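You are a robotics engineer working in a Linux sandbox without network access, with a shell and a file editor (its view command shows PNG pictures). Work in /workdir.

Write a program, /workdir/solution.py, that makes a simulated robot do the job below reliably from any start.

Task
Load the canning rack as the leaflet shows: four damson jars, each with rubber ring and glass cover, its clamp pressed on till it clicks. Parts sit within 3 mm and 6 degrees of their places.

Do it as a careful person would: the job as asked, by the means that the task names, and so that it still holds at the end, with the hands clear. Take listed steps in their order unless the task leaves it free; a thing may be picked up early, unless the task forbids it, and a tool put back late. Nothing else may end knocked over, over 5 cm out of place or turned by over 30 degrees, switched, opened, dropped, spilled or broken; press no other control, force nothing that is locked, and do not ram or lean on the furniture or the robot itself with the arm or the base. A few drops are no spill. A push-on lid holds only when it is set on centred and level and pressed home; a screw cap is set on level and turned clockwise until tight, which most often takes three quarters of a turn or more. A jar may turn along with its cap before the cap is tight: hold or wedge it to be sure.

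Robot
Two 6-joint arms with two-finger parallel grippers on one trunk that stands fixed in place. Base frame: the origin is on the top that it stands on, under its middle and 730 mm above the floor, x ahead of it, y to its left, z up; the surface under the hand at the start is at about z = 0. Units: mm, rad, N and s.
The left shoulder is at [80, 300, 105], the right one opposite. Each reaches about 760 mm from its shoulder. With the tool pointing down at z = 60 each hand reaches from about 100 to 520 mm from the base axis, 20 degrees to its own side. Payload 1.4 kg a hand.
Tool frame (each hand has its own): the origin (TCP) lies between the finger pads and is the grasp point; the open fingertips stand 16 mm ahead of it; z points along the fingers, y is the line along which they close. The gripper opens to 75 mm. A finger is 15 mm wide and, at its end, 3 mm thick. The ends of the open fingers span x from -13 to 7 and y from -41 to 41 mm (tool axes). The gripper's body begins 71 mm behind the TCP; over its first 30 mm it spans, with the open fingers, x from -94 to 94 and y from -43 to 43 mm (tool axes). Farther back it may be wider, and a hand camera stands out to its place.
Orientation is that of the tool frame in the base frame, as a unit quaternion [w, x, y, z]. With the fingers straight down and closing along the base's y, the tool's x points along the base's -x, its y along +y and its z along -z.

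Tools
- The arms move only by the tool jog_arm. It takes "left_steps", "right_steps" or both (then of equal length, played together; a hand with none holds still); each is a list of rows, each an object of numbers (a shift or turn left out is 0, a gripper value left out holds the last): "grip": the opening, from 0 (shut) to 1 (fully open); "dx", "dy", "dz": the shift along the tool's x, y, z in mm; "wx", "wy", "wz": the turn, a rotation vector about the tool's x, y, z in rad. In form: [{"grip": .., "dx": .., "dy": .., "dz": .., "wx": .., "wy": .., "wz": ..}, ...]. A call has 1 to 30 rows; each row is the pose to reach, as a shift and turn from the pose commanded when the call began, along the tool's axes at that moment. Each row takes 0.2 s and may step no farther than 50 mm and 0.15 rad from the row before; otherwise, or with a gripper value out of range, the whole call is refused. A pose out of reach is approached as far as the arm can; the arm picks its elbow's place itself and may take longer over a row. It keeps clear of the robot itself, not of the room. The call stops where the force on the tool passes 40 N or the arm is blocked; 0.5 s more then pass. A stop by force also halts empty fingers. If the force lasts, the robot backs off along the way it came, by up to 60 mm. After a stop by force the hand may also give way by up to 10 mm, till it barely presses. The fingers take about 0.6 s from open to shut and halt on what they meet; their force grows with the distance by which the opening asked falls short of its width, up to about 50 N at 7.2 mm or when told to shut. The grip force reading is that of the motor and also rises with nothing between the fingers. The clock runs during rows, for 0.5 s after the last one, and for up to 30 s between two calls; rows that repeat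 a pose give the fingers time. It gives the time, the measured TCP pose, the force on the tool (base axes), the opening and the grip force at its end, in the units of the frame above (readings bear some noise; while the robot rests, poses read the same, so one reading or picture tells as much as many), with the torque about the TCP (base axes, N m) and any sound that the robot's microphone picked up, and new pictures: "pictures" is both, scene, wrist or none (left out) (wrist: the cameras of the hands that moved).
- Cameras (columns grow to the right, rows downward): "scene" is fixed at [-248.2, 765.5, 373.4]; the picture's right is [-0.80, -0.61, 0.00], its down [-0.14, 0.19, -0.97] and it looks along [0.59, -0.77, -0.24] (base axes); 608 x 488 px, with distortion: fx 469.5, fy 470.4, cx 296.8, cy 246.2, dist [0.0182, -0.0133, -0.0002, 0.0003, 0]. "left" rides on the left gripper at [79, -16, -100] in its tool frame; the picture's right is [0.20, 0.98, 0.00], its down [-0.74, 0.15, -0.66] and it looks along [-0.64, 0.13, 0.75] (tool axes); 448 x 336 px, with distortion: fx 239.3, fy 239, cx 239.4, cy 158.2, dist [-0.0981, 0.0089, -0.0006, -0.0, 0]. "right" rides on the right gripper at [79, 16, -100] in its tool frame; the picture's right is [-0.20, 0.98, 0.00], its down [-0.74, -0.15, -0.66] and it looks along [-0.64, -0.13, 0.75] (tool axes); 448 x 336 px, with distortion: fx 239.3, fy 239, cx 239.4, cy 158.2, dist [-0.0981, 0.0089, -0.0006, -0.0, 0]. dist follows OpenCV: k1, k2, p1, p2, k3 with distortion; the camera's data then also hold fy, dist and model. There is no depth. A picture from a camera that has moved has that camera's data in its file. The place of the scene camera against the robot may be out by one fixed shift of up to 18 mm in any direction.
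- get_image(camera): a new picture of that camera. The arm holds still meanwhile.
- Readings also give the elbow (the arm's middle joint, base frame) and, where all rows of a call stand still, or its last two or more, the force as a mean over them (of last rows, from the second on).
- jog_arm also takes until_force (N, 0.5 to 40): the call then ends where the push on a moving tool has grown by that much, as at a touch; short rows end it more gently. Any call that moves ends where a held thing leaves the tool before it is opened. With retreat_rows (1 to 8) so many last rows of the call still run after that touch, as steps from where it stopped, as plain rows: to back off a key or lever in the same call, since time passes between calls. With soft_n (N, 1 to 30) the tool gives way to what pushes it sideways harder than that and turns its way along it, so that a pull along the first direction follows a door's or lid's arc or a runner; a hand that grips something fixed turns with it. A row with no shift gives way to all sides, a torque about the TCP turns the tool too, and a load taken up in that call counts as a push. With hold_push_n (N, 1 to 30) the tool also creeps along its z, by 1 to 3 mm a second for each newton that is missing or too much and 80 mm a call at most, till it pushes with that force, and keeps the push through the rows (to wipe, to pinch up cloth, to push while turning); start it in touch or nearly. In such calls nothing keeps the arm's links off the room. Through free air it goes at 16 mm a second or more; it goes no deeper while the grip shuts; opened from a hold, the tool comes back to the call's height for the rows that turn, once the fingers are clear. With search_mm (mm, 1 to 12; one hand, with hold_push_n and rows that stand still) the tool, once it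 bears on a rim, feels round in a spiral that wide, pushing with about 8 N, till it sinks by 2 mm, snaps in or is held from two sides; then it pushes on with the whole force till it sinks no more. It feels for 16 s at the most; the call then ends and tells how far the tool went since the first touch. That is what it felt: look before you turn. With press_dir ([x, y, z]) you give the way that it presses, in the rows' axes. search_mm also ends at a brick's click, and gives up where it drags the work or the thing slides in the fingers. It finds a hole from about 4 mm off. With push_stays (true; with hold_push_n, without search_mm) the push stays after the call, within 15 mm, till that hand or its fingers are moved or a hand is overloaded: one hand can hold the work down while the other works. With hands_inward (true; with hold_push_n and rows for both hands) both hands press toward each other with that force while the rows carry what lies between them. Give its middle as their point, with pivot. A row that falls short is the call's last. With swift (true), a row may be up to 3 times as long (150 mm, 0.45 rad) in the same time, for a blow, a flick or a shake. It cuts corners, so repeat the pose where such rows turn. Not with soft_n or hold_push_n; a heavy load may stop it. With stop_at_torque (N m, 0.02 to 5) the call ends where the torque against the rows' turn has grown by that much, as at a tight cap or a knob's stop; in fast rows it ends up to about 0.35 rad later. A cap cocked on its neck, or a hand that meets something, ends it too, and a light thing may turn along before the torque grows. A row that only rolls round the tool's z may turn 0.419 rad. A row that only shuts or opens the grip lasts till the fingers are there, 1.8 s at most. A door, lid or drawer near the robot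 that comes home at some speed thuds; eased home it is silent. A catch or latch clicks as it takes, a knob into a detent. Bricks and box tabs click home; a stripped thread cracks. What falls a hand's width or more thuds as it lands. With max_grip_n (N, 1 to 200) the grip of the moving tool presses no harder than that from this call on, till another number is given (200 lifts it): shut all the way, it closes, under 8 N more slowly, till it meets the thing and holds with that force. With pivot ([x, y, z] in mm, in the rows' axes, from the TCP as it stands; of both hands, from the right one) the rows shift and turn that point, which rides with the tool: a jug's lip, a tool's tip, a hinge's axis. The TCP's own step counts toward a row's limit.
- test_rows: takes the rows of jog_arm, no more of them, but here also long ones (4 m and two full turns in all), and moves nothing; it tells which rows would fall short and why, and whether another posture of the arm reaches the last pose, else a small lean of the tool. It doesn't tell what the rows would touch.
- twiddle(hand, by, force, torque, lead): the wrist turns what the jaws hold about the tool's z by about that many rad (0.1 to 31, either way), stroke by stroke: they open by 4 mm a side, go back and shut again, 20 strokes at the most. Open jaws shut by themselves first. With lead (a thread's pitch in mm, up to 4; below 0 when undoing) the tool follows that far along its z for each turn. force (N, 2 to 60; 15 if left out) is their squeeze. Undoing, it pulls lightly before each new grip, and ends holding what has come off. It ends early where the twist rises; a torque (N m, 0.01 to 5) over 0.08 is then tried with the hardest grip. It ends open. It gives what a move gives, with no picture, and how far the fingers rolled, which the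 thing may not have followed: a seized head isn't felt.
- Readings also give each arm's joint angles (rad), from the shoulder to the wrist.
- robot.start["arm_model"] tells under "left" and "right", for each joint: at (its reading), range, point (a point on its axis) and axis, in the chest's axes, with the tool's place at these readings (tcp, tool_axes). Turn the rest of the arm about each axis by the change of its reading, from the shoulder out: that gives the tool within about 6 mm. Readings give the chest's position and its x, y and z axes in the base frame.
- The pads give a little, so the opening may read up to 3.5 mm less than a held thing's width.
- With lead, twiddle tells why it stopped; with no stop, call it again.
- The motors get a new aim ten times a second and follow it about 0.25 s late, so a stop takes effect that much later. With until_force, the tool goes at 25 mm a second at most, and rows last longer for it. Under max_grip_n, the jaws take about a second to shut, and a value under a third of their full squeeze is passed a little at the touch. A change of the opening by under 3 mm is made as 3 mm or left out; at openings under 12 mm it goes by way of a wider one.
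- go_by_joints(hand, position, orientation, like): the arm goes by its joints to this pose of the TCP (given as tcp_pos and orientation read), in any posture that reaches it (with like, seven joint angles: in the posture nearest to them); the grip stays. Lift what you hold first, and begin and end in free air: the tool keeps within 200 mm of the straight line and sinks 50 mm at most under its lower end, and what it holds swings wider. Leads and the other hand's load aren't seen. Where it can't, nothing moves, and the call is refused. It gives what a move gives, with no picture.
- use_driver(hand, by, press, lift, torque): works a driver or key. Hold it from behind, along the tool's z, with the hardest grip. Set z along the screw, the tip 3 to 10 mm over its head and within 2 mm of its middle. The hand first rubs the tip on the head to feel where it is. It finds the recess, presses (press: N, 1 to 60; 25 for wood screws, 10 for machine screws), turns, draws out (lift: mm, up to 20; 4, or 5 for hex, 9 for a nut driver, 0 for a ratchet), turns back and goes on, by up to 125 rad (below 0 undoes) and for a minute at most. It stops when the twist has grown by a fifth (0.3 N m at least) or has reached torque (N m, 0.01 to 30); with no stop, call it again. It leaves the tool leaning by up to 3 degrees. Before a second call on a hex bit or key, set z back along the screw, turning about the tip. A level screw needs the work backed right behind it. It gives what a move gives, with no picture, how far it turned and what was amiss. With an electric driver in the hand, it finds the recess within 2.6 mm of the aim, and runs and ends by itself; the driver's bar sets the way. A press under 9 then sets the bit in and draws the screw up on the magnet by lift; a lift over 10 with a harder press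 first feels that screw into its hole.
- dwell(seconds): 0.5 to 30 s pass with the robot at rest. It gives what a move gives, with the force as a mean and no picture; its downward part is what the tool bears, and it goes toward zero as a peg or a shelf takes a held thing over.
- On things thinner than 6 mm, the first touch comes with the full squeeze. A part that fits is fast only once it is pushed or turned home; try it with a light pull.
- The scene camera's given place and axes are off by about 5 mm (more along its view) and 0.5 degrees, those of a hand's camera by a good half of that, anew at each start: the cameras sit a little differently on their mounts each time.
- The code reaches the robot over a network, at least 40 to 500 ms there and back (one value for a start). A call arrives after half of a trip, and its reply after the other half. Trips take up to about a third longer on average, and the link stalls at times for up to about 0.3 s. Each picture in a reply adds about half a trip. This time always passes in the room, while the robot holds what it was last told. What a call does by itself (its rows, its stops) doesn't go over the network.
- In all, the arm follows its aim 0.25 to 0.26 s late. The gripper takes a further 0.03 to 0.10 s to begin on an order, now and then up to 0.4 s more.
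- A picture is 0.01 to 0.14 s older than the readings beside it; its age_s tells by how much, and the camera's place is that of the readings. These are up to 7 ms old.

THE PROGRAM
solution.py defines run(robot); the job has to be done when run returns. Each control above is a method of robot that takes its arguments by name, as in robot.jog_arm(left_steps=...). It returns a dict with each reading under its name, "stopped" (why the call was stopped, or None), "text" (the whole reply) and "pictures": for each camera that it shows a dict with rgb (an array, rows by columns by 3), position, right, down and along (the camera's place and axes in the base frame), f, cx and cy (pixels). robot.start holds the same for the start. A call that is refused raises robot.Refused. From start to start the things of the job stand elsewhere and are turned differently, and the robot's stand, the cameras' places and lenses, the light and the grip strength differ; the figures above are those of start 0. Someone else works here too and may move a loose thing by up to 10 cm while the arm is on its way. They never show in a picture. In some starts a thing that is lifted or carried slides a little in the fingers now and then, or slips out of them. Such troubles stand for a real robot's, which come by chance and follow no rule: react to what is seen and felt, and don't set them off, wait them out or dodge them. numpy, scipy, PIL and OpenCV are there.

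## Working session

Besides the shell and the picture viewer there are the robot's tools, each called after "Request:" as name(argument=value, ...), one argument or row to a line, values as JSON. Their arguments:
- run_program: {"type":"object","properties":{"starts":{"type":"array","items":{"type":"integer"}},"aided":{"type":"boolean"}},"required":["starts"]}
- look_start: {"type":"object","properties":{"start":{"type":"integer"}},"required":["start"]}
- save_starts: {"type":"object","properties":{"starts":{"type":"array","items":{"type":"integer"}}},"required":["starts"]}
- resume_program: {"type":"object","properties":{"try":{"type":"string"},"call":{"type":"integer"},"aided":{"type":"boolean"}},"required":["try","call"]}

Start 0 reads:
time_s: 0.0
left_tcp_pos: [396.4, 294.0, 117.5]
left_orientation: [-0.003, -0.003, 1.0, -0.006]
left_force: [0.6, 0.1, -0.4]
left_wrist_torque: [0.03, 0.01, 0.0]
left_finger_gap: 74.9
left_finger_force: 0.0
left_joint angles: [0.009, 0.431, 0.0, 1.332, 1.388, 1.559, 0.014]
left_elbow: [190.0, 299.1, 344.9]
right_tcp_pos: [397.7, -294.5, 124.9]
right_orientation: [-0.005, 0.001, 1.0, 0.006]
right_force: [-0.7, -0.2, -0.2]
right_wrist_torque: [0.0, 0.02, 0.03]
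right_finger_gap: 74.9
right_finger_force: 0.1
right_joint angles: [0.009, 0.442, 0.0, 1.286, 1.424, 1.559, 0.01]
right_elbow: [193.1, -298.9, 344.0]
chest position: [-0.1, 0.0, 105.0]
chest axes: [[1.0, 0.0, 0.0], [0.0, 1.0, 0.0], [0.0, 0.0, 1.0]]
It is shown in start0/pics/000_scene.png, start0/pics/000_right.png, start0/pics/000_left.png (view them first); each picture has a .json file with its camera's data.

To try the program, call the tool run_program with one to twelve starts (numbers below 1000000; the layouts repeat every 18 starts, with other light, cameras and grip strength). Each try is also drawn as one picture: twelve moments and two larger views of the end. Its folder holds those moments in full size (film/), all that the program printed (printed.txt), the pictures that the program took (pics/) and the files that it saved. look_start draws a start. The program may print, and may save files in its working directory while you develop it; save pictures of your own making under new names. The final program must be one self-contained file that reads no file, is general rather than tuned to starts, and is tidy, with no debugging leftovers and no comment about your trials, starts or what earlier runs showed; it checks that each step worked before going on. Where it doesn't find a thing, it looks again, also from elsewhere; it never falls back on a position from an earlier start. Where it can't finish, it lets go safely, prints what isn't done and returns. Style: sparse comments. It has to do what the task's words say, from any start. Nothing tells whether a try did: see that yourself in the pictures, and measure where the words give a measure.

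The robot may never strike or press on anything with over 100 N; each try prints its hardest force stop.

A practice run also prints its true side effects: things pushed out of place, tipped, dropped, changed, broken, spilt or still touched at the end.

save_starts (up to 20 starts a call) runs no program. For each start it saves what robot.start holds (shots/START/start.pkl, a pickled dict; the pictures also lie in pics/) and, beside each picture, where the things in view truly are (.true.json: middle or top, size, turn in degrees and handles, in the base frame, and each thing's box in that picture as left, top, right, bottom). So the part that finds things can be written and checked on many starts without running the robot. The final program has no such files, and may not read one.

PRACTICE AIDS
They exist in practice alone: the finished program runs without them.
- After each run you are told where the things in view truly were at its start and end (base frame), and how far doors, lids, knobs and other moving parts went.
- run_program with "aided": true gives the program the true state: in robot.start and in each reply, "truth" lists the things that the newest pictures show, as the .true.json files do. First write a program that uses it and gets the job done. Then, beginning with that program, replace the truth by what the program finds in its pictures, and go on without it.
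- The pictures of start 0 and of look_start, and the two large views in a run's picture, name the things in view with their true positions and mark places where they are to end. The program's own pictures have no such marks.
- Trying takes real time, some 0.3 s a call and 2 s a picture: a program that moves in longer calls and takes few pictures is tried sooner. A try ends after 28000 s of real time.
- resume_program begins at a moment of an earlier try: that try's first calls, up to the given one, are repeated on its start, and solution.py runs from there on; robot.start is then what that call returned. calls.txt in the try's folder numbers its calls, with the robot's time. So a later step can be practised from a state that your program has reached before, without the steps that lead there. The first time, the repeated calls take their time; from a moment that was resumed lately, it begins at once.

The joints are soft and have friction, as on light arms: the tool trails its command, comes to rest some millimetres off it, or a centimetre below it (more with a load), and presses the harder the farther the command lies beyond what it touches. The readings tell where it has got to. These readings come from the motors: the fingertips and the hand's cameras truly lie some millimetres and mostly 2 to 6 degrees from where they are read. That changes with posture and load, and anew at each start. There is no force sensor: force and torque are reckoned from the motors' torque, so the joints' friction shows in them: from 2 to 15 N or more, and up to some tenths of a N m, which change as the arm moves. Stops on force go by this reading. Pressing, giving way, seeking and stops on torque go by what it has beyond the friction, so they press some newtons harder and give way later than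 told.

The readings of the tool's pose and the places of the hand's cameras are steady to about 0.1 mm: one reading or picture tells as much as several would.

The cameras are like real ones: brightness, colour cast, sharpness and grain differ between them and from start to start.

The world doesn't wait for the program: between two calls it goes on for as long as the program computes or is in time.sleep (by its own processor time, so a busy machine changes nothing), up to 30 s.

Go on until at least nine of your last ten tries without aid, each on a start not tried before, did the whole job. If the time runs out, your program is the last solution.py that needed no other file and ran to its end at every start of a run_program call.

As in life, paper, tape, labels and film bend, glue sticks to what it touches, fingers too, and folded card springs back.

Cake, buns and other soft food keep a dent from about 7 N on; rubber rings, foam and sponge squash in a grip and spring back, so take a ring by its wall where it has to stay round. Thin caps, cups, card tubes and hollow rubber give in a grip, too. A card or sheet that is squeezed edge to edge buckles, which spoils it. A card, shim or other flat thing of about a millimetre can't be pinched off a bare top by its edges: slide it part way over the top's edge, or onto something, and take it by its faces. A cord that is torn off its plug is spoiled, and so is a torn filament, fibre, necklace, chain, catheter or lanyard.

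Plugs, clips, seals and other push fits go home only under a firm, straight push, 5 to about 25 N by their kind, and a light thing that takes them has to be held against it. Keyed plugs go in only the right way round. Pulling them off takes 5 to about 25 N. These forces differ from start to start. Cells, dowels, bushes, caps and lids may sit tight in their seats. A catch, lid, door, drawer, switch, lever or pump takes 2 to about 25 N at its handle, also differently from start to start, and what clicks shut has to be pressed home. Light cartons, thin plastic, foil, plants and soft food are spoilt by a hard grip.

```bash
cd /workdir; ls -laR . | head -50; cat start0/pics/*.json; nproc; free -g; python3 -c "import cv2, scipy, numpy; print(cv2.__version__, scipy.__version__, numpy.__version__)"; pip list 2>/dev/null
```

```text
.:
total 16
drwxr-xr-x  4 agent agent 4096 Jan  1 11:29 .
drwxr-xr-x 22 root  root  4096 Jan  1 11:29 ..
drwxr-xr-x  2 agent agent 4096 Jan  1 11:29 pics
drwxr-xr-x  3 agent agent 4096 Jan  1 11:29 start0

./pics:
total 8
drwxr-xr-x 2 agent agent 4096 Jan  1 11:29 .
drwxr-xr-x 4 agent agent 4096 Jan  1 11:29 ..

./start0:
total 12
drwxr-xr-x 3 agent agent 4096 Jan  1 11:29 .
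drwxr-xr-x 4 agent agent 4096 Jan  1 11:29 ..
drwxr-xr-x 2 agent agent 4096 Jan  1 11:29 pics

./start0/pics:
total 980
drwxr-xr-x 2 agent agent   4096 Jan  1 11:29 .
drwxr-xr-x 3 agent agent   4096 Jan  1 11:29 ..
-rw-r--r-- 1 agent agent    272 Jan  1  1970 000_left.json
-rw-r--r-- 1 agent agent 246562 Jan  1  1970 000_left.png
-rw-r--r-- 1 agent agent    274 Jan  1  1970 000_right.json
-rw-r--r-- 1 agent agent 213734 Jan  1  1970 000_right.png
-rw-r--r-- 1 agent agent    276 Jan  1  1970 000_scene.json
-rw-r--r-- 1 agent agent 513238 Jan  1  1970 000_scene.png
{"position": [318.3, 279.8, 218.5], "right": [-0.2084, 0.978, -0.0107], "down": [0.7423, 0.1654, 0.6493], "along": [0.6368, 0.1274, -0.7605], "f": 239.3, "cx": 239.4, "cy": 158.2, "fy": 239.0, "dist": [-0.0981, 0.0089, -0.0006, -0.0, 0], "model": "radial", "age_s": 0.022}{"position": [320.2, -278.9, 226.0], "right": [0.2047, 0.9788, 0.0105], "down": [0.7451, -0.1628, 0.6468], "along": [0.6348, -0.1246, -0.7626], "f": 239.3, "cx": 239.4, "cy": 158.2, "fy": 239.0, "dist": [-0.0981, 0.0089, -0.0006, -0.0, 0], "model": "radial", "age_s": 0.043}{"position": [-248.2, 765.5, 373.4], "right": [-0.7959, -0.6055, 0.0], "down": [-0.1428, 0.1877, -0.9718], "along": [0.5884, -0.7734, -0.2359], "f": 469.5, "cx": 296.8, "cy": 246.2, "fy": 470.4, "dist": [0.0182, -0.0133, -0.0002, 0.0003, 0], "model": "radial", "age_s": 0.072}2
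               total        used        free      shared  buff/cache   available
Mem:               3           0           3           0           0           3
Swap:              0           0           0
4.12.0 1.16.1 2.3.5
```

View /workdir/start0/pics/000_scene.png

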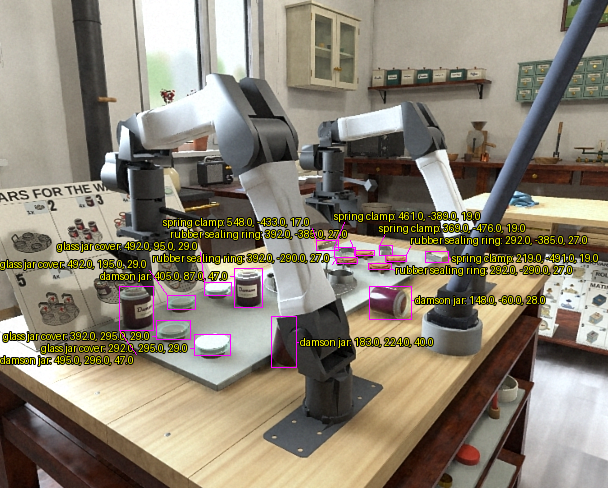

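View /workdir/start0/pics/000_right.png

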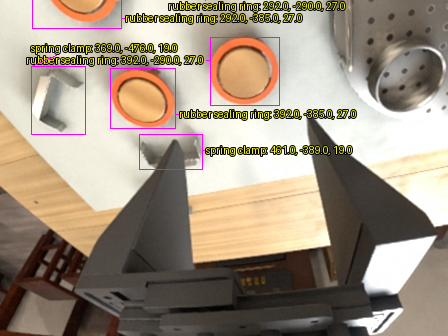

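View /workdir/start0/pics/000_left.png

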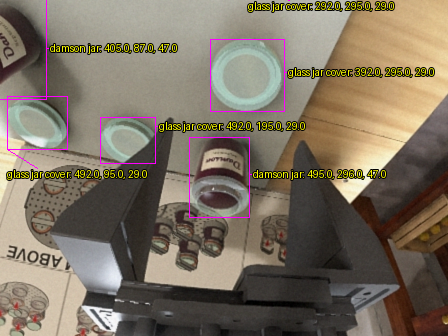

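Request:
save_starts(
  starts=[0,1,2,3,4,5,6,7,8,9,10,11,12,13,14,15,16,17],
)

```text
shots/0: start.pkl, pics/000_scene.true.json, pics/000_right.true.json, pics/000_left.true.json
shots/1: start.pkl, pics/000_scene.true.json, pics/000_right.true.json, pics/000_left.true.json
shots/2: start.pkl, pics/000_scene.true.json, pics/000_right.true.json, pics/000_left.true.json
shots/3: start.pkl, pics/000_scene.true.json, pics/000_right.true.json, pics/000_left.true.json
shots/4: start.pkl, pics/000_scene.true.json, pics/000_right.true.json, pics/000_left.true.json
shots/5: start.pkl, pics/000_scene.true.json, pics/000_right.true.json, pics/000_left.true.json
shots/6: start.pkl, pics/000_scene.true.json, pics/000_right.true.json, pics/000_left.true.json
shots/7: start.pkl, pics/000_scene.true.json, pics/000_right.true.json, pics/000_left.true.json
shots/8: start.pkl, pics/000_scene.true.json, pics/000_right.true.json, pics/000_left.true.json
shots/9: start.pkl, pics/000_scene.true.json, pics/000_right.true.json, pics/000_left.true.json
shots/10: start.pkl, pics/000_scene.true.json, pics/000_right.true.json, pics/000_left.true.json
shots/11: start.pkl, pics/000_scene.true.json, pics/000_right.true.json, pics/000_left.true.json
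shots/12: start.pkl, pics/000_scene.true.json, pics/000_right.true.json, pics/000_left.true.json
shots/13: start.pkl, pics/000_scene.true.json, pics/000_right.true.json, pics/000_left.true.json
shots/14: start.pkl, pics/000_scene.true.json, pics/000_right.true.json, pics/000_left.true.json
shots/15: start.pkl, pics/000_scene.true.json, pics/000_right.true.json, pics/000_left.true.json
shots/16: start.pkl, pics/000_scene.true.json, pics/000_right.true.json, pics/000_left.true.json
shots/17: start.pkl, pics/000_scene.true.json, pics/000_right.true.json, pics/000_left.true.json
```

```bash
cd /workdir; ls -R shots/0; cat shots/0/pics/000_scene.true.json; echo; cat shots/0/pics/000_right.true.json; echo; python3 -c "
import pickle
d=pickle.load(open('shots/0/start.pkl','rb'))
for k,v in d.items():
    if k=='pictures':
        for c,p in v.items(): print(c,{a:(b if a!='rgb' else b.shape) for a,b in p.items()})
    else: print(k,':',v)
"
```

```text
shots/0:
pics
start.pkl

shots/0/pics:
000_left.json
000_left.png
000_left.true.json
000_right.json
000_right.png
000_right.true.json
000_scene.json
000_scene.png
000_scene.true.json
{"time_s": 0.0, "things": [{"name": "damson jar", "centre": [183.0, 224.0, 40.0], "size": [58.0, 58.0, 70.0], "yaw": 38.0, "tilt": 16, "foot_top_z": [-4.0, 85.0], "box": [271, 316, 296, 367]}, {"name": "rubber sealing ring", "centre": [292.0, -290.0, 27.0], "size": [57.0, 56.0, 2.0], "yaw": -90.0, "tilt": 0, "foot_top_z": [26.0, 29.0], "box": [368, 263, 391, 269]}, {"name": "glass jar cover", "centre": [292.0, 295.0, 29.0], "size": [58.0, 58.0, 11.0], "yaw": -90.0, "tilt": 0, "foot_top_z": [23.0, 34.0], "box": [194, 334, 230, 355]}, {"name": "damson jar", "centre": [148.0, -60.0, 28.0], "size": [58.0, 58.0, 70.0], "yaw": 82.0, "tilt": 88, "foot_top_z":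 [-14.0, 69.0], "box": [369, 286, 411, 319]}, {"name": "rubber sealing ring", "centre": [292.0, -385.0, 27.0], "size": [57.0, 56.0, 2.0], "yaw": -90.0, "tilt": 0, "foot_top_z": [26.0, 29.0], "box": [385, 255, 406, 261]}, {"name": "glass jar cover", "centre": [392.0, 295.0, 29.0], "size": [58.0, 58.0, 11.0], "yaw": -90.0, "tilt": 0, "foot_top_z": [23.0, 34.0], "box": [156, 320, 190, 339]}, {"name": "damson jar", "centre": [405.0, 87.0, 47.0], "size": [58.0, 58.0, 70.0], "yaw": -143.0, "tilt": 0, "foot_top_z": [12.0, 82.0], "box": [234, 268, 262, 307]}, {"name": "rubber sealing ring", "centre": [392.0, -290.0, 27.0], "size": [57.0, 56.0, 2.0], "yaw": -90.0, "tilt": 0, "foot_top_z": [26.0, 29.0], "box": [336, 257, 357, 263]}, {"name": "glass jar cover", "centre": [492.0, 195.0, 29.0], "size": [58.0, 58.0, 11.0], "yaw": -90.0, "tilt": 0, "foot_top_z": [23.0, 34.0], "box": [167, 295, 195, 309]}, {"name": "damson jar", "centre": [495.0, 296.0, 47.0], "size": [58.0, 58.0, 70.0], "yaw": -84.0, "tilt": 0, "foot_top_z": [12.0, 82.0], "box": [119, 286, 153, 330]}, {"name": "rubber sealing ring", "centre": [392.0, -385.0, 27.0], "size": [57.0, 56.0, 2.0], "yaw": -90.0, "tilt": 0, "foot_top_z": [26.0, 29.0], "box": [354, 250, 374, 255]}, {"name": "glass jar cover", "centre": [492.0, 95.0, 29.0], "size": [58.0, 58.0, 11.0], "yaw": -90.0, "tilt": 0, "foot_top_z": [23.0, 34.0], "box": [204, 282, 231, 295]}, {"name": "spring clamp", "centre": [219.0, -491.0, 19.0], "size": [66.0, 14.0, 33.0], "yaw": 157.0, "tilt": 90, "foot_top_z": [12.0, 26.0], "box": [425, 251, 448, 262]}, {"name": "spring clamp", "centre": [369.0, -476.0, 19.0], "size": [66.0, 14.0, 33.0], "yaw": -55.0, "tilt": 90, "foot_top_z": [12.0, 26.0], "box": [379, 245, 392, 255]}, {"name": "spring clamp", "centre": [548.0, -433.0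, 17.0], "size": [66.0, 14.0, 33.0], "yaw": 2.0, "tilt": 91, "foot_top_z": [0.0, 35.0], "box": [316, 240, 338, 250]}, {"name": "spring clamp", "centre": [461.0, -389.0, 19.0], "size": [66.0, 14.0, 33.0], "yaw": 85.0, "tilt": 90, "foot_top_z": [12.0, 26.0], "box": [334, 247, 355, 257]}]}
{"time_s": 0.0, "things": [{"name": "damson jar", "centre": [183.0, 224.0, 40.0], "size": [58.0, 58.0, 70.0], "yaw": 38.0, "tilt": 16, "foot_top_z": [-4.0, 85.0]}, {"name": "rubber sealing ring", "centre": [292.0, -290.0, 27.0], "size": [57.0, 56.0, 2.0], "yaw": -90.0, "tilt": 0, "foot_top_z": [26.0, 29.0], "box": [168, -45, 243, -20]}, {"name": "glass jar cover", "centre": [292.0, 295.0, 29.0], "size": [58.0, 58.0, 11.0], "yaw": -90.0, "tilt": 0, "foot_top_z": [23.0, 34.0]}, {"name": "damson jar", "centre": [148.0, -60.0, 28.0], "size": [58.0, 58.0, 70.0], "yaw": 82.0, "tilt": 88, "foot_top_z": [-14.0, 69.0]}, {"name": "rubber sealing ring", "centre": [292.0, -385.0, 27.0], "size": [57.0, 56.0, 2.0], "yaw": -90.0, "tilt": 0, "foot_top_z": [26.0, 29.0], "box": [32, -40, 121, 28]}, {"name": "glass jar cover", "centre": [392.0, 295.0, 29.0], "size": [58.0, 58.0, 11.0], "yaw": -90.0, "tilt": 0, "foot_top_z": [23.0, 34.0]}, {"name": "damson jar", "centre": [405.0, 87.0, 47.0], "size": [58.0, 58.0, 70.0], "yaw": -143.0, "tilt": 0, "foot_top_z": [12.0, 82.0]}, {"name": "rubber sealing ring", "centre": [392.0, -290.0, 27.0], "size": [57.0, 56.0, 2.0], "yaw": -90.0, "tilt": 0, "foot_top_z": [26.0, 29.0], "box": [210, 37, 279, 105]}, {"name": "glass jar cover", "centre": [492.0, 195.0, 29.0], "size": [58.0, 58.0, 11.0], "yaw": -90.0, "tilt": 0, "foot_top_z": [23.0, 34.0]}, {"name": "damson jar", "centre": [495.0, 296.0, 47.0], "size": [58.0, 58.0, 70.0], "yaw": -84.0, "tilt": 0, "foot_top_z": [12.0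, 82.0]}, {"name": "rubber sealing ring", "centre": [392.0, -385.0, 27.0], "size": [57.0, 56.0, 2.0], "yaw": -90.0, "tilt": 0, "foot_top_z": [26.0, 29.0], "box": [110, 68, 175, 128]}, {"name": "glass jar cover", "centre": [492.0, 95.0, 29.0], "size": [58.0, 58.0, 11.0], "yaw": -90.0, "tilt": 0, "foot_top_z": [23.0, 34.0]}, {"name": "spring clamp", "centre": [219.0, -491.0, 19.0], "size": [66.0, 14.0, 33.0], "yaw": 157.0, "tilt": 90, "foot_top_z": [12.0, 26.0]}, {"name": "spring clamp", "centre": [369.0, -476.0, 19.0], "size": [66.0, 14.0, 33.0], "yaw": -55.0, "tilt": 90, "foot_top_z": [12.0, 26.0], "box": [31, 66, 85, 134]}, {"name": "spring clamp", "centre": [548.0, -433.0, 17.0], "size": [66.0, 14.0, 33.0], "yaw": 2.0, "tilt": 91, "foot_top_z": [0.0, 35.0]}, {"name": "spring clamp", "centre": [461.0, -389.0, 19.0], "size": [66.0, 14.0, 33.0], "yaw": 85.0, "tilt": 90, "foot_top_z": [12.0, 26.0], "box": [139, 134, 202, 169]}]}
stopped : None
text : time_s: 0.0
left_tcp_pos: [396.4, 294.0, 117.5]
left_orientation: [-0.003, -0.003, 1.0, -0.006]
left_force: [0.6, 0.1, -0.4]
left_wrist_torque: [0.03, 0.01, 0.0]
left_finger_gap: 74.9
left_finger_force: 0.0
left_joint angles: [0.009, 0.431, 0.0, 1.332, 1.388, 1.559, 0.014]
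left_elbow: [190.0, 299.1, 344.9]
right_tcp_pos: [397.7, -294.5, 124.9]
right_orientation: [-0.005, 0.001, 1.0, 0.006]
right_force: [-0.7, -0.2, -0.2]
right_wrist_torque: [0.0, 0.02, 0.03]
right_finger_gap: 74.9
right_finger_force: 0.1
right_joint angles: [0.009, 0.442, 0.0, 1.286, 1.424, 1.559, 0.01]
right_elbow: [193.1, -298.9, 344.0]
chest position: [-0.1, 0.0, 105.0]
chest axes: [[1.0, 0.0, 0.0], [0.0, 1.0, 0.0], [0.0, 0.0, 1.0]]
time_s : 0.0
left_tcp_pos : [396.4, 294.0, 117.5]
left_orientation : [-0.003, -0.003, 1.0, -0.006]
left_force : [0.6, 0.1, -0.4]
left_wrist_torque : [0.03, 0.01, 0.0]
left_finger_gap : 74.9
left_finger_force : 0.0
left_joint angles : [0.009, 0.431, 0.0, 1.332, 1.388, 1.559, 0.014]
left_elbow : [190.0, 299.1, 344.9]
right_tcp_pos : [397.7, -294.5, 124.9]
right_orientation : [-0.005, 0.001, 1.0, 0.006]
right_force : [-0.7, -0.2, -0.2]
right_wrist_torque : [0.0, 0.02, 0.03]
right_finger_gap : 74.9
right_finger_force : 0.1
right_joint angles : [0.009, 0.442, 0.0, 1.286, 1.424, 1.559, 0.01]
right_elbow : [193.1, -298.9, 344.0]
chest position : [-0.1, 0.0, 105.0]
chest axes : [[1.0, 0.0, 0.0], [0.0, 1.0, 0.0], [0.0, 0.0, 1.0]]
scene {'position': array([-248.2,  765.5,  373.4]), 'right': array([-0.7959, -0.6055,  0.    ]), 'down': array([-0.1428,  0.1877, -0.9718]), 'along': array([ 0.5884, -0.7734, -0.2359]), 'f': 469.5, 'cx': 296.8, 'cy': 246.2, 'fy': 470.4, 'dist': array([ 0.0182, -0.0133, -0.0002,  0.0003,  0.    ]), 'model': 'radial', 'age_s': 0.072, 'rgb': (488, 608, 3)}
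right {'position': array([ 320.2, -278.9,  226. ]), 'right': array([0.2047, 0.9788, 0.0105]), 'down': array([ 0.7451, -0.1628,  0.6468]), 'along': array([ 0.6348, -0.1246, -0.7626]), 'f': 239.3, 'cx': 239.4, 'cy': 158.2, 'fy': 239.0, 'dist': array([-0.0981,  0.0089, -0.0006, -0.    ,  0.    ]), 'model': 'radial', 'age_s': 0.043, 'rgb': (336, 448, 3)}
left {'position': array([318.3, 279.8, 218.5]), 'right': array([-0.2084,  0.978 , -0.0107]), 'down': array([0.7423, 0.1654, 0.6493]), 'along': array([ 0.6368,  0.1274, -0.7605]), 'f': 239.3, 'cx': 239.4, 'cy': 158.2, 'fy': 239.0, 'dist': array([-0.0981,  0.0089, -0.0006, -0.    ,  0.    ]), 'model': 'radial', 'age_s': 0.022, 'rgb': (336, 448, 3)}
arm_model : {'left': {'at': [0.00925, 0.4311, 0.0, 1.33116, 1.38684, 1.55771, 0.01466], 'range': [[-2.58309, 3.01942], [-1.53589, 2.05949], [0.0, 0.0], [0.03491, 3.05433], [-1.53589, 1.53589], [0.03491, 3.10669], [-2.05949, 2.05949]], 'point': [[60.0, 300.0, -40.9], [80.0, 299.8, 0.0], [80.0, 299.8, 0.0], [190.3, 298.8, 239.9], [442.2, 296.5, 252.2], [481.2, 296.1, 177.9], [441.4, 296.0, 142.9]], 'axis': [[0.0, 0.0, -1.0], [0.0092, 1.0, 0.0], [0.0, 0.0, 0.0], [0.0092, 1.0, 0.0], [0.0092, 1.0, 0.0], [0.9999, -0.0092, -0.0074], [0.0075, 0.0129, 0.9999]], 'slides': [False, False, False, False, False, False, False], 'tcp': [396.4, 294.1, 12.2], 'tool_axes': [[-1.0, -0.0055, 0.0075], [-0.0056, 0.9999, -0.0129], [-0.0075, -0.0129, -0.9999]]}, 'right': {'at': [0.00855, 0.44104, 0.0, 1.28648, 1.42454, 1.5584, 0.0103], 'range': [[-2.58309, 3.01942], [-1.53589, 2.05949], [0.0, 0.0], [0.03491, 3.05433], [-1.53589, 1.53589], [0.03491, 3.10669], [-2.05949, 2.05949]], 'point': [[60.0, -300.0, -40.9], [80.0, -299.8, 0.0], [80.0, -299.8, 0.0], [192.7, -298.8, 238.8], [444.1, -296.7, 259.8], [482.8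, -296.4, 185.4], [442.9, -296.3, 150.5]], 'axis': [[0.0, 0.0, 1.0], [-0.0085, 1.0, 0.0], [0.0, 0.0, 0.0], [-0.0085, 1.0, 0.0], [-0.0085, 1.0, 0.0], [-0.9999, -0.0085, 0.0105], [-0.0106, 0.0124, -0.9999]], 'slides': [False, False, False, False, False, False, False], 'tcp': [397.5, -294.6, 20.0], 'tool_axes': [[-0.9999, 0.0017, 0.0106], [0.0019, 0.9999, 0.0123], [-0.0106, 0.0124, -0.9999]]}}
```

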